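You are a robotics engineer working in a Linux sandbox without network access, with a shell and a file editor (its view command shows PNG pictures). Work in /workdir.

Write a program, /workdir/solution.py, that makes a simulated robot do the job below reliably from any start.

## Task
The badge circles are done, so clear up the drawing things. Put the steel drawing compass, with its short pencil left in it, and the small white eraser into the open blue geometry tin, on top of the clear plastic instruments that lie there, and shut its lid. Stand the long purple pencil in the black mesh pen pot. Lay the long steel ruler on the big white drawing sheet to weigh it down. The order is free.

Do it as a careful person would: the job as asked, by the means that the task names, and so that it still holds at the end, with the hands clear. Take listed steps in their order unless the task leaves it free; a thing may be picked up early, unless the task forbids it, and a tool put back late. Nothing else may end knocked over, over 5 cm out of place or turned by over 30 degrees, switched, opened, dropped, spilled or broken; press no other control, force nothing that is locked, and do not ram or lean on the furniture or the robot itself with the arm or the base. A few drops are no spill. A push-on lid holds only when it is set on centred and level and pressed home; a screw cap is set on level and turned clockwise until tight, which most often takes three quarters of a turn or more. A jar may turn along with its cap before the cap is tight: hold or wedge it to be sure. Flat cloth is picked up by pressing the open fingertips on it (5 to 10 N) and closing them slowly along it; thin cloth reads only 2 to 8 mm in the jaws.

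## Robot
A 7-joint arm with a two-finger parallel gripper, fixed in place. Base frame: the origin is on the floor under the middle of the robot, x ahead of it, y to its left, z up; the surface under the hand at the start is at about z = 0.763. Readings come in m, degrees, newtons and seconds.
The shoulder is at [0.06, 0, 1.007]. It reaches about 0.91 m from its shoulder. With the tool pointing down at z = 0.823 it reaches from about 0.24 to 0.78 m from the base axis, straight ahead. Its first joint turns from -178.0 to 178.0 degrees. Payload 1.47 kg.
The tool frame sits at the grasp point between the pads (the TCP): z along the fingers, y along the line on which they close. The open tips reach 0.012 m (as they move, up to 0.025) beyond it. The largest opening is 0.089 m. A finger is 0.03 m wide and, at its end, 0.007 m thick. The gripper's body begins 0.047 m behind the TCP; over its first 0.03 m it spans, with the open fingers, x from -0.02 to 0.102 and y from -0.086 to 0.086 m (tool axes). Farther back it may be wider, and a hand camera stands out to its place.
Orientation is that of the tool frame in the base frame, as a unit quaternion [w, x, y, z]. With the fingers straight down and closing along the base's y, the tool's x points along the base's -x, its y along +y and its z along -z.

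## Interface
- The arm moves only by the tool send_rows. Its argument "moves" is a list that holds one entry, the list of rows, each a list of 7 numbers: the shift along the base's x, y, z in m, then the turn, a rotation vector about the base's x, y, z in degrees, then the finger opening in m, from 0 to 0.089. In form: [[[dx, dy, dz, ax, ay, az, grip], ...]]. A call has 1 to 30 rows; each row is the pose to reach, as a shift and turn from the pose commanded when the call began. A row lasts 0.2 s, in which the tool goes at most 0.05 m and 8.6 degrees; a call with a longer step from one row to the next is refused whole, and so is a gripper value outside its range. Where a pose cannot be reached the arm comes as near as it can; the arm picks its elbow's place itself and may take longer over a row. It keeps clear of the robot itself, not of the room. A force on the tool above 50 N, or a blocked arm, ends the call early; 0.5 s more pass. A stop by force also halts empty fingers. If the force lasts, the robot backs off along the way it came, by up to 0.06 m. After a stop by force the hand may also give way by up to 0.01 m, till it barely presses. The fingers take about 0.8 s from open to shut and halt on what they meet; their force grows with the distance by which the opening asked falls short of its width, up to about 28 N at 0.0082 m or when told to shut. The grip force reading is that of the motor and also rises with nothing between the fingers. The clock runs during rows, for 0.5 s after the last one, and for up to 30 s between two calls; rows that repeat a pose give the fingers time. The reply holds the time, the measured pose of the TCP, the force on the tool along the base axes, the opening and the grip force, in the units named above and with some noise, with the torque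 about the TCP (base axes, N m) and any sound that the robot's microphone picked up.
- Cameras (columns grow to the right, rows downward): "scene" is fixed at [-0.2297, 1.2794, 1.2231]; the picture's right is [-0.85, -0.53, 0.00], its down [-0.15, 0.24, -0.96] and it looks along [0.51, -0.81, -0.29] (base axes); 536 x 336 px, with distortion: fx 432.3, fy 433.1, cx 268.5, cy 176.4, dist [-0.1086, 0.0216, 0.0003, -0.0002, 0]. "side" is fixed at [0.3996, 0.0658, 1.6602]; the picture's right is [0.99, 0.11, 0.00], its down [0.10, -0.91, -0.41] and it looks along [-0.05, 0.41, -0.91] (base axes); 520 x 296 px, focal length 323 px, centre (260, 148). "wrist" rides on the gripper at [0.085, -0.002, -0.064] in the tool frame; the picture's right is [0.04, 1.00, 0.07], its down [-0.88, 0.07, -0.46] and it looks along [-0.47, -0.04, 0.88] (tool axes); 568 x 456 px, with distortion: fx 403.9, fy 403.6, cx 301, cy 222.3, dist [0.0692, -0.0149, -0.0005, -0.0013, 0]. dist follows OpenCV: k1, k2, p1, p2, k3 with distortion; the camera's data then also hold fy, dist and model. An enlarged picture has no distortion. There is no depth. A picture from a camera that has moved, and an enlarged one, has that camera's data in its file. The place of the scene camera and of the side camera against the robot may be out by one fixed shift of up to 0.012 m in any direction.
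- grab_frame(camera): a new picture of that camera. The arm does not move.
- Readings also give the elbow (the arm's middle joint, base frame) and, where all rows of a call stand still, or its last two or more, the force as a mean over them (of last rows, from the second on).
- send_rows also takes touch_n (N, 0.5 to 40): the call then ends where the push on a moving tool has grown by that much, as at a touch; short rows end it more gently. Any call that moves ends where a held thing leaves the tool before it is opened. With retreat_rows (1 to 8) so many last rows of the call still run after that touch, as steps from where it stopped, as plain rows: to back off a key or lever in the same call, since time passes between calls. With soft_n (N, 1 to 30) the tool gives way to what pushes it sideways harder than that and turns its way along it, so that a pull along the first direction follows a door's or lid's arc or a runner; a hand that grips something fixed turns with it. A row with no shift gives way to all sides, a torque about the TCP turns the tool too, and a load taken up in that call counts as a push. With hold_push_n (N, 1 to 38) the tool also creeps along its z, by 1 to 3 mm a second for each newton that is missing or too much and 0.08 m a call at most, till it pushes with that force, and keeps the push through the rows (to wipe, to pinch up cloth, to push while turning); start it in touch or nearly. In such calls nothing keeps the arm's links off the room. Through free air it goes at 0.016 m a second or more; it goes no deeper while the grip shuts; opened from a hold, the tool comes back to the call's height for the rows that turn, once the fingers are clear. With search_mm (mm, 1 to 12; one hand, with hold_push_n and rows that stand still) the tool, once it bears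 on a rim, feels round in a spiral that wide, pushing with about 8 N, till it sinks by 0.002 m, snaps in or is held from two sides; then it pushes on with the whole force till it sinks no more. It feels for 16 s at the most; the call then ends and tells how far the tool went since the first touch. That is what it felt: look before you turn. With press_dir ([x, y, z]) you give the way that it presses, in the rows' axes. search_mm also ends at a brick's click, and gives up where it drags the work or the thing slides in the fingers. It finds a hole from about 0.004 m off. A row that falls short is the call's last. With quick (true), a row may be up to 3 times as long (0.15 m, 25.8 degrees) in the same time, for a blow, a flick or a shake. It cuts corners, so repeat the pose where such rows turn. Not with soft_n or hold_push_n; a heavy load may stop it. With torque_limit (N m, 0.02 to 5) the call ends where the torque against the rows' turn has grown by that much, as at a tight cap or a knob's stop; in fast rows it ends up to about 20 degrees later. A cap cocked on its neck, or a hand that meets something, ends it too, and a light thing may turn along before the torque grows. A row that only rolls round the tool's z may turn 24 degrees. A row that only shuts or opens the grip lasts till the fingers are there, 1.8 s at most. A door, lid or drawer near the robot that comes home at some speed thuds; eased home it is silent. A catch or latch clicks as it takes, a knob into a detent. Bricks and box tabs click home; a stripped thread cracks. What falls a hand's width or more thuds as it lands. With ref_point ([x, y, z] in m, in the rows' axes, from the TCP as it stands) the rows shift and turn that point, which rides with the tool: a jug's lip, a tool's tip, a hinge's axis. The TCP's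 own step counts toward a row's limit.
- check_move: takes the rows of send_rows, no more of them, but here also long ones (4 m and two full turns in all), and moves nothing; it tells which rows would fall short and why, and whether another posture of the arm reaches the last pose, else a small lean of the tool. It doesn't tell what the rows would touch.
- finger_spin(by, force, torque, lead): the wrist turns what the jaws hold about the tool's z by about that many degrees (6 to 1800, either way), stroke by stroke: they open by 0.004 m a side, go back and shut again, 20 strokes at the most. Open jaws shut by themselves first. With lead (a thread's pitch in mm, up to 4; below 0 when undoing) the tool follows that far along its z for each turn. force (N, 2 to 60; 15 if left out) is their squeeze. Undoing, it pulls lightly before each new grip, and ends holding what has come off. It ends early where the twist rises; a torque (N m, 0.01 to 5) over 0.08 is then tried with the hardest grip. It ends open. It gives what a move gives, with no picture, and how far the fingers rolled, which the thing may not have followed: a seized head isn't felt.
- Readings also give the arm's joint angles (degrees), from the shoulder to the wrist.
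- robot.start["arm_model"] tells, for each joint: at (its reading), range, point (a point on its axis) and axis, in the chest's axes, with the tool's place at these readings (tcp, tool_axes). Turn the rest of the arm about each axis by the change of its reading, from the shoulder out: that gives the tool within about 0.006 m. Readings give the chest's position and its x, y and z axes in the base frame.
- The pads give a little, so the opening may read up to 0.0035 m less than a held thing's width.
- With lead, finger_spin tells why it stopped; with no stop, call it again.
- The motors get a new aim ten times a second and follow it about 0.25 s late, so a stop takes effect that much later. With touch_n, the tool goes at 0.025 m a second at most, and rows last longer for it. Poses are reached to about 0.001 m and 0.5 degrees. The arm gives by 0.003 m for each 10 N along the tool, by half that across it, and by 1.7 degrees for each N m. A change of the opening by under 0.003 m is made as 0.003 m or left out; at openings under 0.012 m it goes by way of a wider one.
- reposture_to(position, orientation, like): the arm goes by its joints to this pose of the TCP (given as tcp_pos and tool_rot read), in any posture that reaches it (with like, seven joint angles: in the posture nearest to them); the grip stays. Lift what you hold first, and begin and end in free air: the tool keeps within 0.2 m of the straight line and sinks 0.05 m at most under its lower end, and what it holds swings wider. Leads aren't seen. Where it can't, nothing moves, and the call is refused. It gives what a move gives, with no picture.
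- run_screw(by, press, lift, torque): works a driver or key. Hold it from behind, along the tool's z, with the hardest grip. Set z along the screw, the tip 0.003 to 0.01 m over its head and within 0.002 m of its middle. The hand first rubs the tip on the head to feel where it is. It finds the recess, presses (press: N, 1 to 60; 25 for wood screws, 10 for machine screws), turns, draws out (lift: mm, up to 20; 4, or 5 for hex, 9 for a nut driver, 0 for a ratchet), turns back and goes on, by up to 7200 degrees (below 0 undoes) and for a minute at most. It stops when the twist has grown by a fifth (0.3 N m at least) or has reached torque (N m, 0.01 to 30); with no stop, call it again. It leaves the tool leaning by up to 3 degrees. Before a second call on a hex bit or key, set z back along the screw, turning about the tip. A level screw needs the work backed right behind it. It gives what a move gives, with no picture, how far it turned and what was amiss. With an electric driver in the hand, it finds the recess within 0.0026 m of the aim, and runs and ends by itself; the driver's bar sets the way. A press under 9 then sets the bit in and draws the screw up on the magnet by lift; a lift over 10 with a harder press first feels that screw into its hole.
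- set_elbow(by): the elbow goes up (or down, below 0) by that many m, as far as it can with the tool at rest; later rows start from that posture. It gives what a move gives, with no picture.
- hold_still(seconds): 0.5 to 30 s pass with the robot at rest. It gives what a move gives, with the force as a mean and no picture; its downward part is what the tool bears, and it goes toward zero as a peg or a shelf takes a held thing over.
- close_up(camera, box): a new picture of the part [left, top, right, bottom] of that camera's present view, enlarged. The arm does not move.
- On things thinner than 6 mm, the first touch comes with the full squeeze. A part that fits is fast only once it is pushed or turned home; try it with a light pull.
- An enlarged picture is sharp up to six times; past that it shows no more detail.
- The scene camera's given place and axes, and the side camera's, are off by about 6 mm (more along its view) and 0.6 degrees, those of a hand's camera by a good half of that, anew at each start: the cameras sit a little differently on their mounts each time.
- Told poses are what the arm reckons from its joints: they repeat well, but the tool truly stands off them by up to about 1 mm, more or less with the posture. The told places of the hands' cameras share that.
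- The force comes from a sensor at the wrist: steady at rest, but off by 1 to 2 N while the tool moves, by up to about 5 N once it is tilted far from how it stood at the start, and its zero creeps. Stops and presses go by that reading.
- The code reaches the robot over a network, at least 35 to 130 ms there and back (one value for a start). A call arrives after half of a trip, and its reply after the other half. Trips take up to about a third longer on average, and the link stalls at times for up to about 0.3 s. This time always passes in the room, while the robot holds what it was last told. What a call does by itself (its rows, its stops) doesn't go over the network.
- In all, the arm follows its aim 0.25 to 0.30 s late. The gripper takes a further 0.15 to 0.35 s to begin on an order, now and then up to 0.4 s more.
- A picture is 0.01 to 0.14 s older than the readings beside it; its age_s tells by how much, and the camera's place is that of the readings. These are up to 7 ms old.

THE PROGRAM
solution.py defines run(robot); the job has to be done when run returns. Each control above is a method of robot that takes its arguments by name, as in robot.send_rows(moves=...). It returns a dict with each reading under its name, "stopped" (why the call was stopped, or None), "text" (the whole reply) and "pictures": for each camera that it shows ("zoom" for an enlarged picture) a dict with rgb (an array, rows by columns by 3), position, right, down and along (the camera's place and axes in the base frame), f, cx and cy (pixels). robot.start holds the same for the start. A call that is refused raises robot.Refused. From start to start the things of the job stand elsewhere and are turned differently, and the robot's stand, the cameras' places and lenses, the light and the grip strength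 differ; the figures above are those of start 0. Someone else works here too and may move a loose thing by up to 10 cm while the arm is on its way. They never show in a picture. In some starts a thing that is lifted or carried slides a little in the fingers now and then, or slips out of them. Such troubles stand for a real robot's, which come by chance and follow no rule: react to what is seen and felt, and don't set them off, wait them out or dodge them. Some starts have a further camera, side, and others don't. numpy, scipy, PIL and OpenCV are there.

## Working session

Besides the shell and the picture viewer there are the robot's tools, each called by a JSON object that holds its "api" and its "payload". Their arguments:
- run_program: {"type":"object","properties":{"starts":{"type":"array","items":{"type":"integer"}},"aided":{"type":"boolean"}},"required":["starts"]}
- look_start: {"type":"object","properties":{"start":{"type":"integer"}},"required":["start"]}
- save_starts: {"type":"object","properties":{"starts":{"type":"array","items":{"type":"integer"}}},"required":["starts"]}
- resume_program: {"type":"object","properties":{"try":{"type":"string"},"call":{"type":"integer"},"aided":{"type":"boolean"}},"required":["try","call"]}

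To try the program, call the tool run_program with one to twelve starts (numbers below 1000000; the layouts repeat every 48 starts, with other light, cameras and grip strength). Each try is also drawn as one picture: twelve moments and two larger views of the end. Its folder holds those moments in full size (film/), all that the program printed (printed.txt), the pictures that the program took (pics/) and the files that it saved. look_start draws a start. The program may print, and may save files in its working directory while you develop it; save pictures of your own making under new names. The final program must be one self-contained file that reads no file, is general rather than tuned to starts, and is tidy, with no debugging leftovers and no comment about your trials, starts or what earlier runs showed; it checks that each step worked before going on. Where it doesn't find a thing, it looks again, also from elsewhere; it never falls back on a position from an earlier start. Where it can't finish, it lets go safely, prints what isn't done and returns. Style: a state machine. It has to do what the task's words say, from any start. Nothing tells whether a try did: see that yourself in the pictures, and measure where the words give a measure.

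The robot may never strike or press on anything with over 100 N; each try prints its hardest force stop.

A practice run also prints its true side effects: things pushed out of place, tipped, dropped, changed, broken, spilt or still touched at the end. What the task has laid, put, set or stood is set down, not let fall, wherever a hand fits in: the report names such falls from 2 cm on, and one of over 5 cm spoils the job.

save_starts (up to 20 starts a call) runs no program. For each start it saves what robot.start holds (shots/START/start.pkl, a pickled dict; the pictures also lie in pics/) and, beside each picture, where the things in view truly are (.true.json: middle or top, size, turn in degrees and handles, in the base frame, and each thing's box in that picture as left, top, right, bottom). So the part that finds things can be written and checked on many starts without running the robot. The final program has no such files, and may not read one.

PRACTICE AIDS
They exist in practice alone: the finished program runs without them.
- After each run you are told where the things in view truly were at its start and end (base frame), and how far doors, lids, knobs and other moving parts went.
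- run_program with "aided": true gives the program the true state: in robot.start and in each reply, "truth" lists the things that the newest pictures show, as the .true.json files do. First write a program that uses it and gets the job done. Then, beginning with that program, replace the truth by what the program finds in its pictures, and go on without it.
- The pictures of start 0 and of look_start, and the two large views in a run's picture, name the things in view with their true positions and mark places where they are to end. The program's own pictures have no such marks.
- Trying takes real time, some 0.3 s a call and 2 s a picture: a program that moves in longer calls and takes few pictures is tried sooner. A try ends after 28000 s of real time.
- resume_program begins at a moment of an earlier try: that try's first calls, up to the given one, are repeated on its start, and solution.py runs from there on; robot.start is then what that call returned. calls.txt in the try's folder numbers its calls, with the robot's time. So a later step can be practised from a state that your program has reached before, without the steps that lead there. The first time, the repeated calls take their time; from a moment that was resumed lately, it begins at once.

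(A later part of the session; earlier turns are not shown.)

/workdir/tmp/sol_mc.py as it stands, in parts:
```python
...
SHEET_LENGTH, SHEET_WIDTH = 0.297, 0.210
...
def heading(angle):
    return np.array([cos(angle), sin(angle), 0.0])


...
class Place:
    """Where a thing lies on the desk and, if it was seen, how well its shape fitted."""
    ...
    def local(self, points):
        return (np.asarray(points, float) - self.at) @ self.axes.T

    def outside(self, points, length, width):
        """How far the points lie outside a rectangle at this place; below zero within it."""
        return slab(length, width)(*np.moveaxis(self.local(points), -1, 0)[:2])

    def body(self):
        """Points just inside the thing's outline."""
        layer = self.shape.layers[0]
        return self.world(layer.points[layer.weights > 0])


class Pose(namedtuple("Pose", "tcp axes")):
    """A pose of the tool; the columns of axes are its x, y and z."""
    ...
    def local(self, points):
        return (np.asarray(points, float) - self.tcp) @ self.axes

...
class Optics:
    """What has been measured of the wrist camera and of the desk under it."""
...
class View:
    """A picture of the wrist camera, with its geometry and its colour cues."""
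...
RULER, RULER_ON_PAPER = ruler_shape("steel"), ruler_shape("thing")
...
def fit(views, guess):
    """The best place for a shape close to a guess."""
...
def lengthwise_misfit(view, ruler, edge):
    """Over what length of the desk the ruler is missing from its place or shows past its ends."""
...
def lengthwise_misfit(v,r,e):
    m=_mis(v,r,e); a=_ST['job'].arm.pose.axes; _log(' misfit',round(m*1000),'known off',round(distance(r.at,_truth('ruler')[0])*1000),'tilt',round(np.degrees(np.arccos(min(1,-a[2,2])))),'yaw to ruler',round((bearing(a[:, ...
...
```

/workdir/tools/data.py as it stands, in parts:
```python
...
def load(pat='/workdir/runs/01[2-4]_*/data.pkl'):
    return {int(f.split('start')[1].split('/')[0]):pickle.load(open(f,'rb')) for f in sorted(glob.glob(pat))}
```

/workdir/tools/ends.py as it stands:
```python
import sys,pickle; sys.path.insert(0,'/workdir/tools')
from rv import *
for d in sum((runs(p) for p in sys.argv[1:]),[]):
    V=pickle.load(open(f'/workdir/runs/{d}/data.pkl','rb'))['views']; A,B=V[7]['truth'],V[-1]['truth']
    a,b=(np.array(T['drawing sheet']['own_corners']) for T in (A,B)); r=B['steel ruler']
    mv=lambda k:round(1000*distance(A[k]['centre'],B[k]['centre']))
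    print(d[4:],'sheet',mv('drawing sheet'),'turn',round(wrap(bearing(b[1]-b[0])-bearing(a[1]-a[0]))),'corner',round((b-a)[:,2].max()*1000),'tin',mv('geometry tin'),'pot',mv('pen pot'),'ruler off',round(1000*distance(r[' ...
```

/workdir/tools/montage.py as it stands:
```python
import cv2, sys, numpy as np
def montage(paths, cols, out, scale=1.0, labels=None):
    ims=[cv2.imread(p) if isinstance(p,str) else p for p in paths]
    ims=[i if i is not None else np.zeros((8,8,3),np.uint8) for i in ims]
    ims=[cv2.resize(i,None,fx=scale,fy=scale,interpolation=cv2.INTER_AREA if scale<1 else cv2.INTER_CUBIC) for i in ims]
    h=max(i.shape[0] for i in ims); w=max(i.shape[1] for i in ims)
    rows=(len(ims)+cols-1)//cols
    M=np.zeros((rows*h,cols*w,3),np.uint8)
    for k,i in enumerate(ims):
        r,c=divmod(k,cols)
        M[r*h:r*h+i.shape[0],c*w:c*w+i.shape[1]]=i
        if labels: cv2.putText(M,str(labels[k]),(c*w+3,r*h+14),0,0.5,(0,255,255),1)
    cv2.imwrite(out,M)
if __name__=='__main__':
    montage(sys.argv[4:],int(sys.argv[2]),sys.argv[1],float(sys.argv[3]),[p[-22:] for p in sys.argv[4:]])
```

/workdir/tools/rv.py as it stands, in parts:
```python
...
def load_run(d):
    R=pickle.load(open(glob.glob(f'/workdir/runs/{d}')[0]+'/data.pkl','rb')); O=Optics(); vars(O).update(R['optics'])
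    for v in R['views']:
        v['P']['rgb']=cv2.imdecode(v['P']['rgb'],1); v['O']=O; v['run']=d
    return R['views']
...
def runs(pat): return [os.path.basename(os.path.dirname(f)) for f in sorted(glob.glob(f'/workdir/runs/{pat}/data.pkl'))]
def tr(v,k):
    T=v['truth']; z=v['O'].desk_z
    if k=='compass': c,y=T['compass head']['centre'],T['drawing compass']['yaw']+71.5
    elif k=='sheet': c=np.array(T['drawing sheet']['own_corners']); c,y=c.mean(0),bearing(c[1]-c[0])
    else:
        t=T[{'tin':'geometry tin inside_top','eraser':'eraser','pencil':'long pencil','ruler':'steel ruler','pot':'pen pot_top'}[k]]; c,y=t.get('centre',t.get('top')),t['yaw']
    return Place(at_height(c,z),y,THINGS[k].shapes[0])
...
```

{"api": "run_program", "payload": {"starts": [291,295,296,297,298,299,300,301,302,303,304,305], "aided": true}}

```text
start 291: the program ran to its end; ended at 539 s after 290 calls; force stops 0; side effects: none; picture: runs/051_start291/film.png
truly, at the start (base frame, m): drawing compass middle [0.496, 0.553, 0.774], turned -41.0 degrees; geometry tin inside top [0.506, 0.307, 0.77], turned 112.0 degrees; eraser middle [0.664, 0.36, 0.774], turned 79.0 degrees; geometry tin lid middle [0.459, 0.288, 0.838], turned to 95.2 degrees (shut 0.0, open 115.0); long pencil middle [0.308, 0.438, 0.772], turned -69.0 degrees; pen pot top [0.045, 0.668, 0.772], turned -71.0 degrees; steel ruler middle [0.224, 0.402, 0.769], turned -36.0 degrees; drawing sheet middle [0.329, 0.737, 0.769], its own corners [[0.148, 0.755, 0.769], [0.373, 0.561, 0.769], [0.51, 0.72, 0.769], [0.285, 0.914, 0.769]], 100% lying open; pen pot middle [0.045, 0.668, 0.817], turned -71.0 degrees; left table drawer middle [0.22, 0.591, 0.674], slid to 0.0 (shut 0.0,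 open 0.3)
truly, at the end (base frame, m): drawing compass middle [0.521, 0.295, 0.777], turned 40.0 degrees; geometry tin inside top [0.506, 0.307, 0.77], turned 112.0 degrees; eraser middle [0.484, 0.367, 0.777], turned 22.0 degrees; geometry tin lid middle [0.509, 0.309, 0.791], turned to -0.0 degrees (shut 0.0, open 115.0); long pencil middle [0.031, 0.67, 0.842], turned 161.0 degrees; pen pot top [0.045, 0.668, 0.772], turned -71.0 degrees; steel ruler middle [0.34, 0.742, 0.769], turned -68.0 degrees; drawing sheet middle [0.329, 0.737, 0.769], its own corners [[0.148, 0.755, 0.769], [0.373, 0.56, 0.769], [0.51, 0.719, 0.769], [0.286, 0.914, 0.769]], 100% lying open; pen pot middle [0.045, 0.668, 0.817], turned -71.0 degrees; left table drawer middle [0.22, 0.591, 0.674], slid to 0.0 (shut 0.0, open 0.3)
truly, parts that move: geometry tin lid turns from 0 (shut) to 115 (open) degrees: 95.2 at the start, -0 to 110.3 on the way, -0 at the end; left table drawer slides from 0 (shut) to 300 (open) mm: 0 at the start, 0 to 0 on the way, 0 at the end; right table drawer slides from 0 (shut) to 300 (open) mm: 0 at the start, 0 to 0 on the way, 0 at the end; compass head turns from 0 (shut) to 48 (open) degrees: 11.8 at the start, 11.8 to 11.8 on the way, 11.8 at the end; compass needle leg turns from 6 (shut) to 90 (open) degrees: 23.6 at the start, 23.6 to 23.6 on the way, 23.6 at the end; compass clamp nut turns from 0 (shut) to 180 (open) degrees: 0 at the start, 0 to 0 on the way, 0 at the end
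[202 pick_ruler] ruler: the fingers missed it

start 295: the program ran to its end; ended at 441 s after 232 calls; force stops 0; side effects: none; picture: runs/051_start295/film.png
truly, at the start (base frame, m): geometry tin inside top [0.431, 0.297, 0.76], turned -172.0 degrees; eraser middle [0.642, 0.352, 0.764], turned 90.0 degrees; geometry tin lid middle [0.437, 0.252, 0.828], turned to 89.1 degrees (shut 0.0, open 115.0); long pencil middle [0.287, 0.434, 0.762], turned 94.0 degrees; pen pot top [0.012, 0.611, 0.762], turned -69.0 degrees; steel ruler middle [0.33, 0.196, 0.758], turned 139.0 degrees; drawing sheet middle [0.32, 0.665, 0.758], its own corners [[0.139, 0.681, 0.758], [0.365, 0.489, 0.758], [0.501, 0.649, 0.758], [0.275, 0.841, 0.758]], 100% lying open; set square middle [0.378, 0.289, 0.761], turned -172.0 degrees; geometry tin middle [0.431, 0.297, 0.769], turned -172.0 degrees; protractor middle [0.469, 0.302, 0.761], turned -170.0 degrees
truly, at the end (base frame, m): geometry tin inside top [0.435, 0.303, 0.76], turned -174.0 degrees; eraser middle [0.497, 0.312, 0.767], turned 96.0 degrees; geometry tin lid middle [0.434, 0.306, 0.781], turned to -0.0 degrees (shut 0.0, open 115.0); long pencil middle [0.0, 0.613, 0.829], turned -13.0 degrees; pen pot top [0.012, 0.611, 0.762], turned -69.0 degrees; steel ruler middle [0.321, 0.679, 0.759], turned 167.0 degrees; drawing sheet middle [0.32, 0.665, 0.758], its own corners [[0.139, 0.681, 0.758], [0.365, 0.489, 0.758], [0.501, 0.649, 0.758], [0.275, 0.841, 0.758]], 100% lying open; pen pot middle [0.012, 0.611, 0.807], turned -69.0 degrees
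truly, parts that move: geometry tin lid turns from 0 (shut) to 115 (open) degrees: 89.1 at the start, -0 to 109.8 on the way, -0 at the end; right table drawer slides from 0 (shut) to 300 (open) mm: 0 at the start, 0 to 0 on the way, 0 at the end; compass head turns from 0 (shut) to 48 (open) degrees: 11.8 at the start, 11.8 to 11.8 on the way, 11.8 at the end; compass needle leg turns from 6 (shut) to 90 (open) degrees: 23.6 at the start, 23.6 to 23.6 on the way, 23.6 at the end; left table drawer slides from 0 (shut) to 300 (open) mm: 0 at the start, 0 to 0 on the way, 0 at the end; compass clamp nut turns from 0 (shut) to 180 (open) degrees: 0 at the start, 0 to 0 on the way, 0 at the end

start 296: the program ran to its end; ended at 465 s after 259 calls; force stops 0; side effects: none; picture: runs/051_start296/film.png
truly, at the start (base frame, m): drawing compass middle [0.64, 0.404, 0.77], turned -39.0 degrees; geometry tin inside top [0.571, 0.183, 0.766], turned 139.0 degrees; eraser middle [0.766, 0.24, 0.77], turned 107.0 degrees; geometry tin lid middle [0.529, 0.135, 0.831], turned to 110.4 degrees (shut 0.0, open 115.0); long pencil middle [0.463, 0.319, 0.768], turned -169.0 degrees; pen pot top [0.173, 0.531, 0.768], turned -127.0 degrees; steel ruler middle [0.407, 0.175, 0.765], turned -54.0 degrees; drawing sheet middle [0.503, 0.598, 0.765], its own corners [[0.329, 0.649, 0.765], [0.512, 0.416, 0.765], [0.677, 0.546, 0.765], [0.494, 0.779, 0.765]], 100% lying open; compass head middle [0.601, 0.394, 0.77], turned to 11.8 degrees (shut 0.0, open 48.0); pen pot middle [0.173, 0.531, 0.813], turned -127.0 degrees; set square middle [0.531, 0.218, 0.767], turned 139.0 degrees; compass needle leg middle [0.628, 0.423, 0.768], turned to 23.6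 degrees (shut 6.0, open 90.0); geometry tin middle [0.571, 0.183, 0.775], turned 139.0 degrees; short pencil middle [0.658, 0.406, 0.77], turned 36.0 degrees; compass clamp nut middle [0.676, 0.409, 0.77], turned to 0.0 degrees (shut 0.0, open 180.0); protractor middle [0.6, 0.157, 0.767], turned 141.0 degrees
truly, at the end (base frame, m): drawing compass middle [0.558, 0.193, 0.773], turned -114.0 degrees; geometry tin inside top [0.571, 0.183, 0.766], turned 139.0 degrees; eraser middle [0.621, 0.145, 0.774], turned 49.0 degrees; geometry tin lid middle [0.574, 0.186, 0.787], turned to -0.0 degrees (shut 0.0, open 115.0); long pencil middle [0.162, 0.541, 0.838], turned 150.0 degrees; pen pot top [0.173, 0.531, 0.768], turned -127.0 degrees; steel ruler middle [0.518, 0.599, 0.765], turned -79.0 degrees; drawing sheet middle [0.497, 0.597, 0.765], its own corners [[0.324, 0.652, 0.765], [0.503, 0.415, 0.765], [0.671, 0.542, 0.765], [0.492, 0.779, 0.765]], 100% lying open; pen pot middle [0.173, 0.531, 0.813], turned -127.0 degrees
truly, parts that move: geometry tin lid turns from 0 (shut) to 115 (open) degrees: 110.4 at the start, -0 to 110.5 on the way, -0 at the end; compass head turns from 0 (shut) to 48 (open) degrees: 11.8 at the start, 11.8 to 11.8 on the way, 11.8 at the end; compass needle leg turns from 6 (shut) to 90 (open) degrees: 23.6 at the start, 23.6 to 23.6 on the way, 23.6 at the end; compass clamp nut turns from 0 (shut) to 180 (open) degrees: 0 at the start, 0 to 0 on the way, 0 at the end

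start 297: the program ran to its end; ended at 405 s after 224 calls; force stops 0; side effects: none; picture: runs/051_start297/film.png
truly, at the start (base frame, m): drawing compass middle [0.57, 0.451, 0.768], turned -37.0 degrees; geometry tin inside top [0.556, 0.174, 0.765], turned 133.0 degrees; eraser middle [0.734, 0.274, 0.769], turned 13.0 degrees; geometry tin lid middle [0.508, 0.129, 0.829], turned to 112.5 degrees (shut 0.0, open 115.0); long pencil middle [0.442, 0.361, 0.767], turned -19.0 degrees; pen pot top [0.191, 0.604, 0.767], turned 81.0 degrees; steel ruler middle [0.178, 0.462, 0.763], turned 123.0 degrees; drawing sheet middle [0.422, 0.637, 0.763], its own corners [[0.245, 0.674, 0.763], [0.446, 0.456, 0.763], [0.6, 0.599, 0.763], [0.399, 0.817, 0.763]], 100% lying open; set square middle [0.519, 0.213, 0.766], turned 133.0 degrees; geometry tin middle [0.556, 0.174, 0.774], turned 133.0 degrees; protractor middle [0.582, 0.146, 0.766], turned 135.0 degrees
truly, at the end (base frame, m): drawing compass middle [0.544, 0.185, 0.772], turned -118.0 degrees; geometry tin inside top [0.556, 0.174, 0.765], turned 133.0 degrees; eraser middle [0.601, 0.129, 0.772], turned 43.0 degrees; geometry tin lid middle [0.558, 0.176, 0.786], turned to -0.0 degrees (shut 0.0, open 115.0); long pencil middle [0.183, 0.613, 0.834], turned -36.0 degrees; pen pot top [0.191, 0.604, 0.767], turned 81.0 degrees; steel ruler middle [0.436, 0.639, 0.764], turned 106.0 degrees; drawing sheet middle [0.436, 0.633, 0.763], its own corners [[0.255, 0.654, 0.763], [0.476, 0.455, 0.764], [0.617, 0.611, 0.763], [0.396, 0.81, 0.763]], 100% lying open; pen pot middle [0.191, 0.604, 0.812], turned 81.0 degrees
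truly, parts that move: geometry tin lid turns from 0 (shut) to 115 (open) degrees: 112.5 at the start, -0 to 112.5 on the way, -0 at the end; compass head turns from 0 (shut) to 48 (open) degrees: 11.8 at the start, 11.8 to 11.8 on the way, 11.8 at the end; compass needle leg turns from 6 (shut) to 90 (open) degrees: 23.6 at the start, 23.6 to 23.6 on the way, 23.6 at the end; compass clamp nut turns from 0 (shut) to 180 (open) degrees: 0 at the start, 0 to 0 on the way, 0 at the end

start 298: the program ran to its end; ended at 428 s after 246 calls; force stops 0; side effects: none; picture: runs/051_start298/film.png
truly, at the start (base frame, m): drawing compass middle [0.566, 0.385, 0.759], turned -30.0 degrees; geometry tin inside top [0.528, 0.143, 0.756], turned 97.0 degrees; eraser middle [0.765, 0.235, 0.76], turned 76.0 degrees; geometry tin lid middle [0.483, 0.138, 0.824], turned to 88.4 degrees (shut 0.0, open 115.0); long pencil middle [0.405, 0.347, 0.757], turned -89.0 degrees; pen pot top [0.198, 0.561, 0.758], turned -48.0 degrees; steel ruler middle [0.283, 0.24, 0.754], turned -54.0 degrees; drawing sheet middle [0.414, 0.595, 0.754], its own corners [[0.238, 0.64, 0.754], [0.431, 0.414, 0.754], [0.59, 0.551, 0.754], [0.397, 0.776, 0.754]], 100% lying open; pen pot middle [0.198, 0.561, 0.803], turned -48.0 degrees; left table drawer middle [0.285, 0.467, 0.659], slid to 0.0 (shut 0.0, open 0.3)
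truly, at the end (base frame, m): geometry tin inside top [0.528, 0.143, 0.756], turned 97.0 degrees; eraser middle [0.522, 0.206, 0.763], turned 9.0 degrees; geometry tin lid middle [0.531, 0.144, 0.777], turned to -0.0 degrees (shut 0.0, open 115.0); long pencil middle [0.177, 0.576, 0.835], turned 147.0 degrees; pen pot top [0.197, 0.562, 0.758], turned -48.0 degrees; steel ruler middle [0.419, 0.607, 0.755], turned -25.0 degrees; drawing sheet middle [0.414, 0.596, 0.754], its own corners [[0.238, 0.64, 0.754], [0.431, 0.414, 0.754], [0.59, 0.551, 0.754], [0.397, 0.777, 0.754]], 100% lying open; pen pot middle [0.197, 0.562, 0.803], turned -48.0 degrees
truly, parts that move: geometry tin lid turns from 0 (shut) to 115 (open) degrees: 88.4 at the start, -0 to 110.4 on the way, -0 at the end; left table drawer slides from 0 (shut) to 300 (open) mm: 0 at the start, 0 to 0 on the way, 0 at the end; compass head turns from 0 (shut) to 48 (open) degrees: 11.8 at the start, 11.8 to 11.8 on the way, 11.8 at the end; compass needle leg turns from 6 (shut) to 90 (open) degrees: 23.6 at the start, 23.6 to 23.6 on the way, 23.6 at the end; compass clamp nut turns from 0 (shut) to 180 (open) degrees: 0 at the start, 0 to 0 on the way, 0 at the end; glue stick knob turns from 0 (shut) to 180 (open) degrees: -0 at the start, -0 to -0 on the way, -0 at the end; stapler arm turns from 0 (shut) to 6 (open) degrees: -0 at the start, -0 to -0 on the way, -0 at the end

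start 299: the program ran to its end; ended at 396 s after 226 calls; force stops 0; side effects: none; picture: runs/051_start299/film.png
truly, at the start (base frame, m): drawing compass middle [0.535, 0.459, 0.769], turned -31.0 degrees; geometry tin inside top [0.557, 0.242, 0.766], turned 140.0 degrees; eraser middle [0.671, 0.282, 0.77], turned -139.0 degrees; geometry tin lid middle [0.518, 0.195, 0.832], turned to 106.8 degrees (shut 0.0, open 115.0); long pencil middle [0.391, 0.348, 0.768], turned -102.0 degrees; pen pot top [0.096, 0.569, 0.768], turned 86.0 degrees; steel ruler middle [0.301, 0.287, 0.764], turned -50.0 degrees; drawing sheet middle [0.383, 0.642, 0.764], its own corners [[0.203, 0.669, 0.764], [0.418, 0.464, 0.764], [0.563, 0.616, 0.764], [0.348, 0.821, 0.764]], 100% lying open; pen pot middle [0.096, 0.569, 0.813], turned 86.0 degrees
truly, at the end (base frame, m): drawing compass middle [0.545, 0.253, 0.773], turned -111.0 degrees; geometry tin inside top [0.558, 0.242, 0.766], turned 140.0 degrees; eraser middle [0.608, 0.205, 0.773], turned -129.0 degrees; geometry tin lid middle [0.56, 0.245, 0.787], turned to -0.0 degrees (shut 0.0, open 115.0); long pencil middle [0.074, 0.579, 0.845], turned 156.0 degrees; pen pot top [0.096, 0.569, 0.768], turned 86.0 degrees; steel ruler middle [0.396, 0.647, 0.765], turned -71.0 degrees; drawing sheet middle [0.383, 0.643, 0.764], its own corners [[0.204, 0.67, 0.764], [0.418, 0.464, 0.764], [0.563, 0.616, 0.764], [0.349, 0.821, 0.764]], 100% lying open; pen pot middle [0.096, 0.569, 0.813], turned 86.0 degrees
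truly, parts that move: geometry tin lid turns from 0 (shut) to 115 (open) degrees: 106.8 at the start, -0 to 106.9 on the way, -0 at the end; right table drawer slides from 0 (shut) to 300 (open) mm: 0 at the start, 0 to 0 on the way, 0 at the end; compass head turns from 0 (shut) to 48 (open) degrees: 11.8 at the start, 11.8 to 11.8 on the way, 11.8 at the end; compass needle leg turns from 6 (shut) to 90 (open) degrees: 23.6 at the start, 23.6 to 23.6 on the way, 23.6 at the end; compass clamp nut turns from 0 (shut) to 180 (open) degrees: 0 at the start, 0 to 0 on the way, 0 at the end; left table drawer slides from 0 (shut) to 300 (open) mm: 0 at the start, 0 to 0 on the way, 0 at the end

start 300: the program ran to its end; ended at 444 s after 242 calls; force stops 0; side effects: none; picture: runs/051_start300/film.png
truly, at the start (base frame, m): drawing compass middle [0.571, 0.381, 0.76], turned -56.0 degrees; geometry tin inside top [0.512, 0.133, 0.756], turned 141.0 degrees; eraser middle [0.694, 0.259, 0.76], turned 177.0 degrees; geometry tin lid middle [0.481, 0.094, 0.824], turned to 93.6 degrees (shut 0.0, open 115.0); long pencil middle [0.346, 0.352, 0.758], turned 46.0 degrees; pen pot top [0.178, 0.385, 0.758], turned -67.0 degrees; steel ruler middle [0.398, 0.088, 0.755], turned -58.0 degrees; drawing sheet middle [0.415, 0.582, 0.755], its own corners [[0.238, 0.622, 0.755], [0.436, 0.401, 0.755], [0.592, 0.541, 0.755], [0.394, 0.762, 0.755]], 100% lying open; compass head middle [0.531, 0.383, 0.76], turned to 11.8 degrees (shut 0.0, open 48.0); set square middle [0.471, 0.166, 0.757], turned 141.0 degrees; short pencil middle [0.588, 0.377, 0.76], turned 20.0 degrees; compass needle leg middle [0.565, 0.402, 0.758], turned to 23.6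 degrees (shut 6.0, open 90.0); geometry tin middle [0.512, 0.133, 0.765], turned 141.0 degrees; compass clamp nut middle [0.606, 0.375, 0.76], turned to 0.0 degrees (shut 0.0, open 180.0); protractor middle [0.542, 0.108, 0.757], turned 143.0 degrees; pen pot middle [0.178, 0.385, 0.803], turned -67.0 degrees
truly, at the end (base frame, m): drawing compass middle [0.498, 0.142, 0.763], turned -111.0 degrees; geometry tin inside top [0.512, 0.133, 0.756], turned 141.0 degrees; eraser middle [0.563, 0.094, 0.764], turned -129.0 degrees; geometry tin lid middle [0.514, 0.135, 0.777], turned to -0.0 degrees (shut 0.0, open 115.0); long pencil middle [0.168, 0.391, 0.825], turned -36.0 degrees; pen pot top [0.178, 0.385, 0.758], turned -67.0 degrees; steel ruler middle [0.42, 0.593, 0.755], turned -22.0 degrees; drawing sheet middle [0.418, 0.593, 0.755], its own corners [[0.246, 0.652, 0.755], [0.42, 0.411, 0.755], [0.59, 0.534, 0.755], [0.416, 0.775, 0.755]], 100% lying open; pen pot middle [0.178, 0.385, 0.803], turned -67.0 degrees
truly, parts that move: geometry tin lid turns from 0 (shut) to 115 (open) degrees: 93.6 at the start, -0 to 110.4 on the way, -0 at the end; compass head turns from 0 (shut) to 48 (open) degrees: 11.8 at the start, 11.8 to 11.8 on the way, 11.8 at the end; compass needle leg turns from 6 (shut) to 90 (open) degrees: 23.6 at the start, 23.6 to 23.6 on the way, 23.6 at the end; compass clamp nut turns from 0 (shut) to 180 (open) degrees: 0 at the start, 0 to 0 on the way, 0 at the end

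start 301: the program ran to its end; ended at 436 s after 232 calls; force stops 0; side effects: none; picture: runs/051_start301/film.png
truly, at the start (base frame, m): drawing compass middle [0.491, 0.516, 0.762], turned -58.0 degrees; geometry tin inside top [0.471, 0.265, 0.759], turned 138.0 degrees; eraser middle [0.637, 0.3, 0.763], turned 143.0 degrees; geometry tin lid middle [0.432, 0.222, 0.825], turned to 103.9 degrees (shut 0.0, open 115.0); long pencil middle [0.33, 0.381, 0.76], turned -166.0 degrees; pen pot top [0.066, 0.625, 0.761], turned 162.0 degrees; steel ruler middle [0.24, 0.31, 0.757], turned -43.0 degrees; drawing sheet middle [0.324, 0.685, 0.757], its own corners [[0.143, 0.706, 0.757], [0.364, 0.508, 0.757], [0.504, 0.664, 0.757], [0.284, 0.862, 0.757]], 100% lying open; geometry tin middle [0.471, 0.265, 0.768], turned 138.0 degrees; protractor middle [0.5, 0.239, 0.759], turned 140.0 degrees; set square middle [0.431, 0.301, 0.759], turned 138.0 degrees
truly, at the end (base frame, m): drawing compass middle [0.455, 0.277, 0.765], turned -115.0 degrees; geometry tin inside top [0.471, 0.266, 0.759], turned 138.0 degrees; eraser middle [0.519, 0.226, 0.766], turned -132.0 degrees; geometry tin lid middle [0.473, 0.268, 0.779], turned to -0.0 degrees (shut 0.0, open 115.0); long pencil middle [0.052, 0.63, 0.83], turned 161.0 degrees; pen pot top [0.066, 0.625, 0.761], turned 162.0 degrees; steel ruler middle [0.327, 0.695, 0.757], turned -73.0 degrees; drawing sheet middle [0.324, 0.685, 0.757], its own corners [[0.143, 0.707, 0.757], [0.364, 0.508, 0.757], [0.504, 0.664, 0.757], [0.284, 0.863, 0.757]], 100% lying open; pen pot middle [0.066, 0.625, 0.806], turned 162.0 degrees
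truly, parts that move: geometry tin lid turns from 0 (shut) to 115 (open) degrees: 103.9 at the start, -0 to 109.6 on the way, -0 at the end; compass head turns from 0 (shut) to 48 (open) degrees: 11.8 at the start, 11.8 to 11.8 on the way, 11.8 at the end; compass needle leg turns from 6 (shut) to 90 (open) degrees: 23.6 at the start, 23.6 to 23.6 on the way, 23.6 at the end; compass clamp nut turns from 0 (shut) to 180 (open) degrees: 0 at the start, 0 to 0 on the way, 0 at the end
[218 lay_ruler] ruler: the arm was stopped in row 2: the held thing left the tool; the commanded pose is now the measured one

start 302: the program ran to its end; ended at 492 s after 275 calls; force stops 0; side effects: none; picture: runs/051_start302/film.png
truly, at the start (base frame, m): drawing compass middle [0.615, 0.406, 0.762], turned -69.0 degrees; geometry tin inside top [0.51, 0.211, 0.759], turned 130.0 degrees; eraser middle [0.747, 0.234, 0.763], turned 129.0 degrees; geometry tin lid middle [0.463, 0.171, 0.824], turned to 108.0 degrees (shut 0.0, open 115.0); long pencil middle [0.395, 0.317, 0.76], turned -122.0 degrees; pen pot top [0.216, 0.594, 0.761], turned 166.0 degrees; steel ruler middle [0.319, 0.243, 0.757], turned -51.0 degrees; drawing sheet middle [0.477, 0.594, 0.757], its own corners [[0.302, 0.643, 0.757], [0.489, 0.412, 0.757], [0.652, 0.544, 0.757], [0.466, 0.775, 0.757]], 100% lying open; set square middle [0.477, 0.251, 0.759], turned 130.0 degrees; pen pot middle [0.216, 0.594, 0.806], turned 166.0 degrees; compass head middle [0.576, 0.416, 0.762], turned to 11.8 degrees (shut 0.0, open 48.0); geometry tin middle [0.51, 0.211, 0.768], turned 130.0 degrees; compass needle leg middle [0.614, 0.427, 0.76], turned to 23.6 degrees (shut 6.0, open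 90.0); short pencil middle [0.631, 0.398, 0.762], turned 6.0 degrees; protractor middle [0.535, 0.181, 0.759], turned 132.0 degrees; compass clamp nut middle [0.648, 0.392, 0.762], turned to 0.0 degrees (shut 0.0, open 180.0)
truly, at the end (base frame, m): drawing compass middle [0.499, 0.223, 0.765], turned -122.0 degrees; geometry tin inside top [0.511, 0.211, 0.759], turned 130.0 degrees; eraser middle [0.552, 0.165, 0.766], turned 40.0 degrees; geometry tin lid middle [0.513, 0.213, 0.779], turned to -0.0 degrees (shut 0.0, open 115.0); long pencil middle [0.206, 0.605, 0.83], turned 144.0 degrees; pen pot top [0.216, 0.594, 0.761], turned 166.0 degrees; steel ruler middle [0.451, 0.522, 0.757], turned -91.0 degrees; drawing sheet middle [0.479, 0.595, 0.757], its own corners [[0.304, 0.646, 0.757], [0.489, 0.413, 0.757], [0.653, 0.544, 0.757], [0.468, 0.776, 0.757]], 100% lying open; pen pot middle [0.216, 0.594, 0.806], turned 166.0 degrees; compass head middle [0.484, 0.26, 0.765], turned to 11.8 degrees (shut 0.0, open 48.0); set square middle [0.477, 0.252, 0.759], turned 130.0 degrees; compass needle leg middle [0.515, 0.237, 0.764], turned to 23.6 degrees (shut 6.0, open 90.0); short pencil middle [0.502, 0.206, 0.766], turned -47.0 degrees; geometry tin middle [0.511, 0.211, 0.768], turned 130.0 degrees; left table drawer middle [0.344, 0.47, 0.662], slid to 0.0 (shut 0.0, open 0.3); protractor middle [0.536, 0.181, 0.759], turned 131.0 degrees
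truly, parts that move: geometry tin lid turns from 0 (shut) to 115 (open) degrees: 108 at the start, -0 to 108 on the way, -0 at the end; compass head turns from 0 (shut) to 48 (open) degrees: 11.8 at the start, 11.8 to 11.8 on the way, 11.8 at the end; compass needle leg turns from 6 (shut) to 90 (open) degrees: 23.6 at the start, 23.6 to 23.6 on the way, 23.6 at the end; compass clamp nut turns from 0 (shut) to 180 (open) degrees: 0 at the start, 0 to 0 on the way, 0 at the end; right table drawer slides from 0 (shut) to 300 (open) mm: 0 at the start, 0 to 0 on the way, 0 at the end; left table drawer slides from 0 (shut) to 300 (open) mm: 0 at the start, 0 to 0 on the way, 0 at the end; glue stick knob turns from 0 (shut) to 180 (open) degrees: -0 at the start, -0 to -0 on the way, -0 at the end
[255 lay_ruler] ruler: the arm was stopped in row 18: the held thing left the tool; the commanded pose is now the measured one

start 303: the program ran to its end; ended at 390 s after 221 calls; force stops 0; side effects: none; picture: runs/051_start303/film.png
truly, at the start (base frame, m): drawing compass middle [0.584, 0.468, 0.773], turned -30.0 degrees; geometry tin inside top [0.521, 0.263, 0.77], turned 158.0 degrees; eraser middle [0.758, 0.292, 0.774], turned -82.0 degrees; geometry tin lid middle [0.498, 0.205, 0.835], turned to 109.4 degrees (shut 0.0, open 115.0); long pencil middle [0.343, 0.447, 0.771], turned 68.0 degrees; pen pot top [0.086, 0.549, 0.772], turned -4.0 degrees; steel ruler middle [0.252, 0.348, 0.768], turned -59.0 degrees; drawing sheet middle [0.435, 0.657, 0.768], its own corners [[0.258, 0.698, 0.768], [0.457, 0.477, 0.768], [0.613, 0.617, 0.768], [0.414, 0.838, 0.768]], 100% lying open; pen pot middle [0.086, 0.549, 0.817], turned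 -4.0 degrees
truly, at the end (base frame, m): drawing compass middle [0.506, 0.267, 0.776], turned -94.0 degrees; geometry tin inside top [0.522, 0.263, 0.77], turned 158.0 degrees; eraser middle [0.582, 0.242, 0.777], turned -111.0 degrees; geometry tin lid middle [0.523, 0.266, 0.79], turned to -0.0 degrees (shut 0.0, open 115.0); long pencil middle [0.075, 0.555, 0.839], turned -24.0 degrees; pen pot top [0.086, 0.549, 0.772], turned -4.0 degrees; steel ruler middle [0.445, 0.659, 0.769], turned -75.0 degrees; drawing sheet middle [0.437, 0.659, 0.768], its own corners [[0.259, 0.695, 0.768], [0.463, 0.479, 0.768], [0.616, 0.623, 0.768], [0.411, 0.839, 0.768]], 100% lying open; pen pot middle [0.086, 0.549, 0.817], turned -4.0 degrees
truly, parts that move: geometry tin lid turns from 0 (shut) to 115 (open) degrees: 109.4 at the start, -0 to 109.5 on the way, -0 at the end; right table drawer slides from 0 (shut) to 300 (open) mm: 0 at the start, 0 to 0 on the way, 0 at the end; compass head turns from 0 (shut) to 48 (open) degrees: 11.8 at the start, 11.8 to 11.8 on the way, 11.8 at the end; compass needle leg turns from 6 (shut) to 90 (open) degrees: 23.6 at the start, 23.6 to 23.6 on the way, 23.6 at the end; compass clamp nut turns from 0 (shut) to 180 (open) degrees: 0 at the start, 0 to 0 on the way, 0 at the end; left table drawer slides from 0 (shut) to 300 (open) mm: 0 at the start, 0 to 0 on the way, 0 at the end

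start 304: the program ran to its end; ended at 485 s after 279 calls; force stops 0; side effects: none; picture: runs/051_start304/film.png
truly, at the start (base frame, m): drawing compass middle [0.536, 0.493, 0.774], turned -37.0 degrees; geometry tin inside top [0.489, 0.261, 0.771], turned -168.0 degrees; eraser middle [0.703, 0.378, 0.775], turned -178.0 degrees; geometry tin lid middle [0.499, 0.215, 0.839], turned to 91.5 degrees (shut 0.0, open 115.0); long pencil middle [0.334, 0.414, 0.772], turned -45.0 degrees; pen pot top [0.098, 0.571, 0.773], turned -42.0 degrees; steel ruler middle [0.102, 0.384, 0.769], turned -42.0 degrees; drawing sheet middle [0.351, 0.657, 0.769], its own corners [[0.17, 0.672, 0.769], [0.398, 0.481, 0.769], [0.533, 0.642, 0.769], [0.305, 0.833, 0.769]], 100% lying open; set square middle [0.437, 0.25, 0.772], turned -168.0 degrees; geometry tin middle [0.489, 0.261, 0.78], turned -168.0 degrees; protractor middle [0.527, 0.269, 0.772], turned -166.0 degrees; compass head middle [0.497, 0.482, 0.774], turned to 11.8 degrees (shut 0.0, open 48.0); short pencil middle [0.554, 0.495, 0.774], turned 38.0 degrees; compass needle leg middle [0.524, 0.511, 0.772], turned to 23.6 degrees (shut 6.0, open 90.0); compass clamp nut middle [0.572, 0.499, 0.775], turned to 0.0 degrees (shut 0.0, open 180.0); glue cap middle [0.758, 0.507, 0.847], turned -33.0 degrees
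truly, at the end (base frame, m): drawing compass middle [0.475, 0.257, 0.778], turned -60.0 degrees; geometry tin inside top [0.491, 0.262, 0.771], turned -168.0 degrees; eraser middle [0.552, 0.278, 0.778], turned -77.0 degrees; geometry tin lid middle [0.49, 0.265, 0.792], turned to -0.0 degrees (shut 0.0, open 115.0); long pencil middle [0.075, 0.581, 0.85], turned 156.0 degrees; pen pot top [0.098, 0.571, 0.773], turned -42.0 degrees; steel ruler middle [0.365, 0.663, 0.77], turned -68.0 degrees; drawing sheet middle [0.357, 0.659, 0.769], its own corners [[0.175, 0.659, 0.769], [0.417, 0.487, 0.769], [0.539, 0.659, 0.769], [0.296, 0.83, 0.769]], 100% lying open; pen pot middle [0.098, 0.571, 0.818], turned -42.0 degrees
truly, parts that move: geometry tin lid turns from 0 (shut) to 115 (open) degrees: 91.5 at the start, -0 to 110 on the way, -0 at the end; compass head turns from 0 (shut) to 48 (open) degrees: 11.8 at the start, 11.8 to 11.8 on the way, 11.8 at the end; compass needle leg turns from 6 (shut) to 90 (open) degrees: 23.6 at the start, 23.6 to 23.6 on the way, 23.6 at the end; compass clamp nut turns from 0 (shut) to 180 (open) degrees: 0 at the start, 0 to 0 on the way, 0 at the end; glue stick knob turns from 0 (shut) to 180 (open) degrees: -0 at the start, -0 to -0 on the way, -0 at the end
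[190 slide_ruler] ruler: the ruler is no longer where it was

start 305: the program ran to its end; ended at 454 s after 263 calls; force stops 0; side effects: none; picture: runs/051_start305/film.png
truly, at the start (base frame, m): drawing compass middle [0.585, 0.501, 0.762], turned -39.0 degrees; geometry tin inside top [0.538, 0.161, 0.759], turned 89.0 degrees; eraser middle [0.754, 0.395, 0.763], turned -83.0 degrees; geometry tin lid middle [0.486, 0.162, 0.827], turned to 96.0 degrees (shut 0.0, open 115.0); long pencil middle [0.371, 0.448, 0.761], turned 47.0 degrees; pen pot top [0.253, 0.542, 0.761], turned 35.0 degrees; steel ruler middle [0.265, 0.357, 0.757], turned 141.0 degrees; drawing sheet middle [0.411, 0.685, 0.757], its own corners [[0.231, 0.709, 0.757], [0.448, 0.507, 0.757], [0.591, 0.66, 0.757], [0.373, 0.863, 0.757]], 100% lying open; geometry tin middle [0.538, 0.161, 0.768], turned 89.0 degrees; set square middle [0.539, 0.214, 0.76], turned 89.0 degrees; protractor middle [0.537, 0.122, 0.76], turned 91.0 degrees; compass head middle [0.546, 0.491, 0.762], turned to 11.8 degrees (shut 0.0, open 48.0); pen pot middle [0.253, 0.542, 0.806], turned 35.0 degrees; short pencil middle [0.603, 0.503, 0.763], turned 36.0 degrees; compass needle leg middle [0.573, 0.52, 0.761], turned to 23.6 degrees (shut 6.0, open 90.0)
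truly, at the end (base frame, m): drawing compass middle [0.547, 0.145, 0.766], turned 18.0 degrees; geometry tin inside top [0.539, 0.162, 0.759], turned 89.0 degrees; eraser middle [0.543, 0.225, 0.766], turned -1.0 degrees; geometry tin lid middle [0.542, 0.162, 0.78], turned to -0.0 degrees (shut 0.0, open 115.0); long pencil middle [0.244, 0.551, 0.828], turned -42.0 degrees; pen pot top [0.253, 0.542, 0.761], turned 35.0 degrees; steel ruler middle [0.414, 0.7, 0.758], turned 161.0 degrees; drawing sheet middle [0.411, 0.685, 0.757], its own corners [[0.23, 0.709, 0.757], [0.448, 0.507, 0.757], [0.591, 0.661, 0.757], [0.373, 0.863, 0.757]], 100% lying open; pen pot middle [0.253, 0.542, 0.806], turned 35.0 degrees
truly, parts that move: geometry tin lid turns from 0 (shut) to 115 (open) degrees: 96 at the start, -0 to 110.3 on the way, -0 at the end; compass head turns from 0 (shut) to 48 (open) degrees: 11.8 at the start, 11.8 to 11.8 on the way, 11.8 at the end; compass needle leg turns from 6 (shut) to 90 (open) degrees: 23.6 at the start, 23.6 to 23.6 on the way, 23.6 at the end; left table drawer slides from 0 (shut) to 300 (open) mm: 0 at the start, 0 to 0 on the way, 0 at the end; right table drawer slides from 0 (shut) to 300 (open) mm: 0 at the start, 0 to 0 on the way, 0 at the end; compass clamp nut turns from 0 (shut) to 180 (open) degrees: 0 at the start, 0 to 0 on the way, 0 at the end; glue stick knob turns from 0 (shut) to 180 (open) degrees: -0 at the start, -0 to -0 on the way, -0 at the end
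```

```bash
cd /workdir; python3 tools/ends.py '051*'; for d in runs/051*; do echo $d; grep -E "confirm ruler|misfit|MOVED|PRINT" $d/log.txt | grep -v "misfit 0" | cut -c1-170; done
```

```text
start291 sheet 0 turn 0 corner 0 tin 0 pot 0 ruler off 12 tilt 0 pencil tilt 55
start295 sheet 0 turn 0 corner 0 tin 7 pot 0 ruler off 14 tilt 0 pencil tilt 55
start296 sheet 6 turn -1 corner 0 tin 0 pot 0 ruler off 21 tilt 0 pencil tilt 55
start297 sheet 15 turn 5 corner 1 tin 0 pot 0 ruler off 6 tilt 0 pencil tilt 57
start298 sheet 1 turn 0 corner 0 tin 0 pot 1 ruler off 13 tilt 0 pencil tilt 70
start299 sheet 1 turn 0 corner 0 tin 1 pot 0 ruler off 13 tilt 0 pencil tilt 69
start300 sheet 11 turn -6 corner 0 tin 0 pot 0 ruler off 2 tilt 0 pencil tilt 57
start301 sheet 0 turn 0 corner 0 tin 1 pot 0 ruler off 10 tilt 0 pencil tilt 55
start302 sheet 2 turn -1 corner 0 tin 1 pot 0 ruler off 78 tilt 180 pencil tilt 55
start303 sheet 3 turn 1 corner 0 tin 1 pot 0 ruler off 8 tilt 0 pencil tilt 60
start304 sheet 6 turn 5 corner 0 tin 2 pot 0 ruler off 9 tilt 0 pencil tilt 66
start305 sheet 0 turn 0 corner 0 tin 1 pot 0 ruler off 15 tilt 0 pencil tilt 55
runs/051_start291
[175 350s]  confirm ruler at [0.2235 0.4022] yaw 144 err 0.5mm 0d score 0.53 seen 0.59 known off 1
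[180 358s]  confirm ruler at [0.2227 0.4035] yaw 144 err 2.0mm 0d score 0.29 seen 0.30 known off 1
[195 390s]  confirm ruler at [0.199 0.384] yaw 99 err 1.0mm 0d score 0.35 seen 0.43 known off 1
[196 390s] MOVED steel ruler [0.067 0.048 0.   ] now [0.266, 0.431, 0.769] tcp [0.1627, 0.2792, 0.773] last seen at call 195
[202 405s] PRINT ruler: the fingers missed it
[239 457s]  misfit 1 known off 1 tilt 25 yaw to ruler 155
[239 457s]  confirm ruler at [0.2661 0.43  ] yaw 97 err 1.0mm 0d score 0.43 seen 0.53 known off 1
[244 465s]  confirm ruler at [0.2657 0.4349] yaw 97 err 3.9mm 0d score 0.18 seen 0.19 known off 1
[258 492s]  confirm ruler at [0.1994 0.3852] yaw 98 err 1.2mm -0d score 0.36 seen 0.43 known off 1
[262 499s] MOVED steel ruler [0.002 0.    0.008] now [0.201, 0.384, 0.777] tcp [0.207, 0.2869, 0.7798] last seen at call 261
runs/051_start295
[178 346s]  confirm ruler at [0.3324 0.1961] yaw 139 err 2.4mm -0d score 0.53 seen 0.59 known off 1
[183 355s]  confirm ruler at [0.3308 0.1985] yaw 139 err 2.6mm -0d score 0.30 seen 0.31 known off 1
[185 356s] MOVED geometry tin [0.004 0.006 0.   ] now [0.435, 0.303, 0.769] tcp [0.3471, 0.1982, 0.7837] last seen at call 184
[198 387s]  confirm ruler at [0.3459 0.1914] yaw 4 err 2.3mm 0d score 0.29 seen 0.41 known off 1
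[202 395s] MOVED steel ruler [-0.002  0.002  0.008] now [0.342, 0.192, 0.766] tcp [0.2457, 0.1777, 0.7701] last seen at call 201
[214 417s] MOVED steel ruler [ 0.     0.004 -0.007] now [0.321, 0.679, 0.759] tcp [0.2253, 0.6868, 0.7907] last seen at call 213
runs/051_start296
[166 317s]  confirm ruler at [0.4057 0.1758] yaw 126 err 1.5mm 0d score 0.61 seen 0.66 known off 1
[171 325s]  confirm ruler at [0.4072 0.175 ] yaw 126 err 0.2mm 0d score 0.34 seen 0.35 known off 1
[207 385s]  confirm ruler at [0.3928 0.1741] yaw 90 err 1.5mm 1d score 0.33 seen 0.64 known off 1
[212 393s]  confirm ruler at [0.3932 0.1787] yaw 90 err 3.8mm 1d score 0.25 seen 0.31 known off 1
[226 419s]  confirm ruler at [0.3961 0.172 ] yaw 72 err 0.9mm 0d score 0.33 seen 0.44 known off 1
[230 426s] MOVED steel ruler [0.001 0.    0.008] now [0.398, 0.172, 0.773] tcp [0.3676, 0.1005, 0.7761] last seen at call 229
[241 443s] MOVED steel ruler [ 0.004  0.    -0.008] now [0.518, 0.599, 0.765] tcp [0.5179, 0.5209, 0.7951] last seen at call 240
[241 443s] MOVED drawing sheet [-0.006 -0.001  0.   ] now [0.497, 0.597, 0.765] tcp [0.5179, 0.5209, 0.7951] last seen at call 240
runs/051_start297
[171 316s]  misfit 2 known off 1 tilt 25 yaw to ruler 90
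[171 316s]  confirm ruler at [0.1797 0.4604] yaw 123 err 2.4mm -0d score 0.54 seen 0.59 known off 1
[176 324s]  confirm ruler at [0.177  0.4631] yaw 123 err 1.5mm -0d score 0.24 seen 0.25 known off 1
[191 357s]  confirm ruler at [0.1795 0.3812] yaw 76 err 0.5mm 0d score 0.34 seen 0.40 known off 0
[195 364s] MOVED steel ruler [0.001 0.    0.008] now [0.18, 0.381, 0.771] tcp [0.1553, 0.3059, 0.774] last seen at call 194
[205 380s] MOVED drawing sheet [ 0.01  -0.005  0.   ] now [0.432, 0.632, 0.763] tcp [0.4448, 0.5609, 0.7936] last seen at call 204
[206 382s] MOVED steel ruler [ 0.002  0.    -0.007] now [0.436, 0.639, 0.764] tcp [0.4448, 0.5607, 0.7945] last seen at call 205
runs/051_start298
[193 337s]  confirm ruler at [0.283  0.2414] yaw 126 err 1.4mm -0d score 0.53 seen 0.58 known off 1
[198 345s]  confirm ruler at [0.2844 0.2397] yaw 125 err 1.4mm -1d score 0.20 seen 0.21 known off 1
[213 379s]  confirm ruler at [0.3031 0.1953] yaw 10 err 1.1mm -0d score 0.36 seen 0.43 known off 1
[217 387s] MOVED steel ruler [-0.001  0.002  0.008] now [0.301, 0.197, 0.762] tcp [0.2231, 0.1771, 0.7654] last seen at call 216
runs/051_start299
[174 311s]  misfit 1 known off 1 tilt 25 yaw to ruler 90
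[174 311s]  confirm ruler at [0.3011 0.2866] yaw 130 err 0.4mm 0d score 0.60 seen 0.64 known off 1
[179 319s]  confirm ruler at [0.2976 0.2914] yaw 130 err 5.6mm 0d score 0.25 seen 0.26 known off 1
[194 352s]  confirm ruler at [0.2069 0.3169] yaw 79 err 1.0mm -0d score 0.35 seen 0.43 known off 0
[198 359s] MOVED steel ruler [0.002 0.    0.008] now [0.208, 0.317, 0.772] tcp [0.1866, 0.2454, 0.7757] last seen at call 197
runs/051_start300
[186 346s]  confirm ruler at [0.397  0.0879] yaw 122 err 1.0mm -0d score 0.54 seen 0.58 known off 1
[191 354s]  confirm ruler at [0.3957 0.0902] yaw 122 err 3.2mm -0d score 0.33 seen 0.34 known off 1
[208 393s]  confirm ruler at [0.4766 0.0001] yaw 176 err 1.0mm -0d score 0.31 seen 0.40 known off 1
[212 400s] MOVED steel ruler [0.    0.001 0.008] now [0.477, 0.002, 0.763] tcp [0.3772, 0.0024, 0.7653] last seen at call 211
[223 419s] MOVED drawing sheet [0.003 0.011 0.   ] now [0.418, 0.593, 0.755] tcp [0.3229, 0.6155, 0.7849] last seen at call 222
runs/051_start301
[188 346s]  confirm ruler at [0.2389 0.3105] yaw 137 err 1.2mm 0d score 0.60 seen 0.66 known off 1
[193 354s]  confirm ruler at [0.2394 0.3104] yaw 137 err 0.7mm 0d score 0.27 seen 0.27 known off 1
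[208 388s]  confirm ruler at [0.195  0.3247] yaw 85 err 1.7mm -0d score 0.33 seen 0.46 known off 1
[212 395s] MOVED steel ruler [0.001 0.    0.008] now [0.196, 0.323, 0.765] tcp [0.1823, 0.2496, 0.7686] last seen at call 211
[218 407s] PRINT ruler: the arm was stopped in row 2: the held thing left the tool; the commanded pose is now the measured one
runs/051_start302
[184 334s]  confirm ruler at [0.3209 0.2444] yaw 129 err 2.3mm 0d score 0.57 seen 0.60 known off 2
[189 342s]  confirm ruler at [0.3172 0.2485] yaw 129 err 4.8mm 0d score 0.24 seen 0.25 known off 1
[227 404s]  confirm ruler at [0.2593 0.3025] yaw 88 err 2.5mm -0d score 0.33 seen 0.49 known off 1
[232 412s]  confirm ruler at [0.2597 0.3019] yaw 88 err 2.0mm 0d score 0.15 seen 0.16 known off 1
[246 438s]  confirm ruler at [0.2618 0.3023] yaw 71 err 3.4mm -0d score 0.32 seen 0.43 known off 2
[250 445s] MOVED steel ruler [0.003 0.    0.007] now [0.264, 0.299, 0.764] tcp [0.2319, 0.2321, 0.7687] last seen at call 249
[255 454s] PRINT ruler: the arm was stopped in row 18: the held thing left the tool; the commanded pose is now the measured one
runs/051_start303
[169 309s]  confirm ruler at [0.2521 0.3478] yaw 121 err 0.2mm 0d score 0.48 seen 0.60 known off 1
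[174 317s]  confirm ruler at [0.2484 0.3541] yaw 121 err 7.1mm 0d score 0.26 seen 0.27 known off 1
[188 344s]  confirm ruler at [0.2383 0.3509] yaw 92 err 1.1mm 0d score 0.26 seen 0.38 known off 1
[192 351s] MOVED steel ruler [-0.001  0.     0.009] now [0.238, 0.35, 0.777] tcp [0.2364, 0.2474, 0.7792] last seen at call 191
runs/051_start304
[190 351s]  misfit 218 known off 60 tilt 25 yaw to ruler 132
[190 351s]  confirm ruler at [0.105  0.3828] yaw 141 err 56.2mm 3d score -0.01 seen 0.63 known off 60
[190 351s] PRINT ruler: the ruler is no longer where it was
[228 401s]  misfit 1 known off 1 tilt 25 yaw to ruler 111
[228 401s]  confirm ruler at [0.1602 0.388 ] yaw 139 err 1.3mm 1d score 0.54 seen 0.60 known off 1
[233 409s]  confirm ruler at [0.1603 0.388 ] yaw 139 err 1.2mm 1d score 0.31 seen 0.32 known off 1
[247 439s]  confirm ruler at [0.1647 0.3519] yaw 85 err 1.6mm -0d score 0.35 seen 0.43 known off 2
[251 446s] MOVED steel ruler [0.    0.    0.008] now [0.166, 0.351, 0.777] tcp [0.1517, 0.274, 0.7804] last seen at call 250
[261 461s] MOVED drawing sheet [0.008 0.003 0.   ] now [0.359, 0.66, 0.769] tcp [0.3811, 0.5859, 0.7996] last seen at call 260
runs/051_start305
[206 368s]  confirm ruler at [0.2648 0.357 ] yaw 141 err 0.2mm -0d score 0.57 seen 0.60 known off 0
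[211 376s]  confirm ruler at [0.265  0.3578] yaw 141 err 0.8mm -0d score 0.26 seen 0.27 known off 0
[226 407s]  confirm ruler at [0.261  0.3398] yaw 14 err 1.0mm 1d score 0.19 seen 0.43 known off 1
[230 414s] MOVED steel ruler [-0.001  0.001  0.007] now [0.259, 0.341, 0.764] tcp [0.1881, 0.3176, 0.7685] last seen at call 229
```

```bash
cd /workdir; ls runs/050_start291/pics; cat > /tmp/v.py <<'EOF'
import sys,json; sys.path.insert(0,'/workdir/tools')
from rv import *
V=load_run('049_start291'); v=[v for v in V if v['n']==174][0]
f=glob.glob('/workdir/runs/050_start291/pics/*wrist*.json')[-1]; P=json.load(open(f)); P['rgb']=cv2.imread(f[:-5]+'.png')[...,::-1].copy()
w=View(P,v['O'],Pose(np.array([0.2241,0.4033,0.7933]),np.array([P[k] for k in('right','down','along')]).T@np.array([v['P'][k] for k in('right','down','along')])@v['R']),0)
r=Place(*v['known']['ruler'],RULER); p=fit([w],r); print('under finger',r.local(p.at),p.score,p.seen,lengthwise_misfit(w,r,Place(heading(50.65)*0.392,50.65)))
for d in runs('0[2-5]*'):
    L=open(f'/workdir/runs/{d}/log.txt').read().split('\n')
    if any('FAULT drop' in l for l in L): continue
    for l in L:
        if 'PRINT ruler' in l and ('left the tool' in l or 'slipped' in l):
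            n=int(l[1:].split()[0]); R=pickle.load(open(f'/workdir/runs/{d}/data.pkl','rb')); O=Optics(); vars(O).update(R['optics'])
            W=[v for v in R['views'] if v['n']>n and v['truth']['steel ruler'].get('_n',999)>n+1]
            if not W: continue
            v=W[0]; v['O']=O; r,s=tr(v,'ruler'),tr(v,'sheet')
            sh=lambda t:np.mean(s.outside(Place(r.at+t*r.along,r.yaw,RULER).body(),SHEET_LENGTH,SHEET_WIDTH)<0)
            print(d,round(sh(0),2),round(max(sh(t) for t in np.arange(-.25,.25,.01)),2),end=' | ')
EOF
python3 /tmp/v.py
```

```text
212_wrist.json
212_wrist.png
under finger [-0.002 -0.011  0.   ] 0.3026183083160884 0.34651388888888884 0.01
025_start69 0.82 0.9 | 025_start76 0.0 0.15 | 026_start104 0.0 0.0 | 026_start104 0.96 1.0 | 027_start113 1.0 1.0 | 041_start206 1.0 1.0 | 044_start226 0.0 0.34 | 044_start241 0.93 0.98 | 046_start247 1.0 1.0 | 046_start250 0.6 0.62 | 046_start250 0.55 0.63 | 046_start252 0.17 0.19 | 046_start253 0.5 0.92 | 046_start257 0.0 0.0 | 047_start259 0.96 0.99 | 047_start270 0.45 0.47 | 051_start301 1.0 1.0 | 051_start302 0.68 0.92 | 
```

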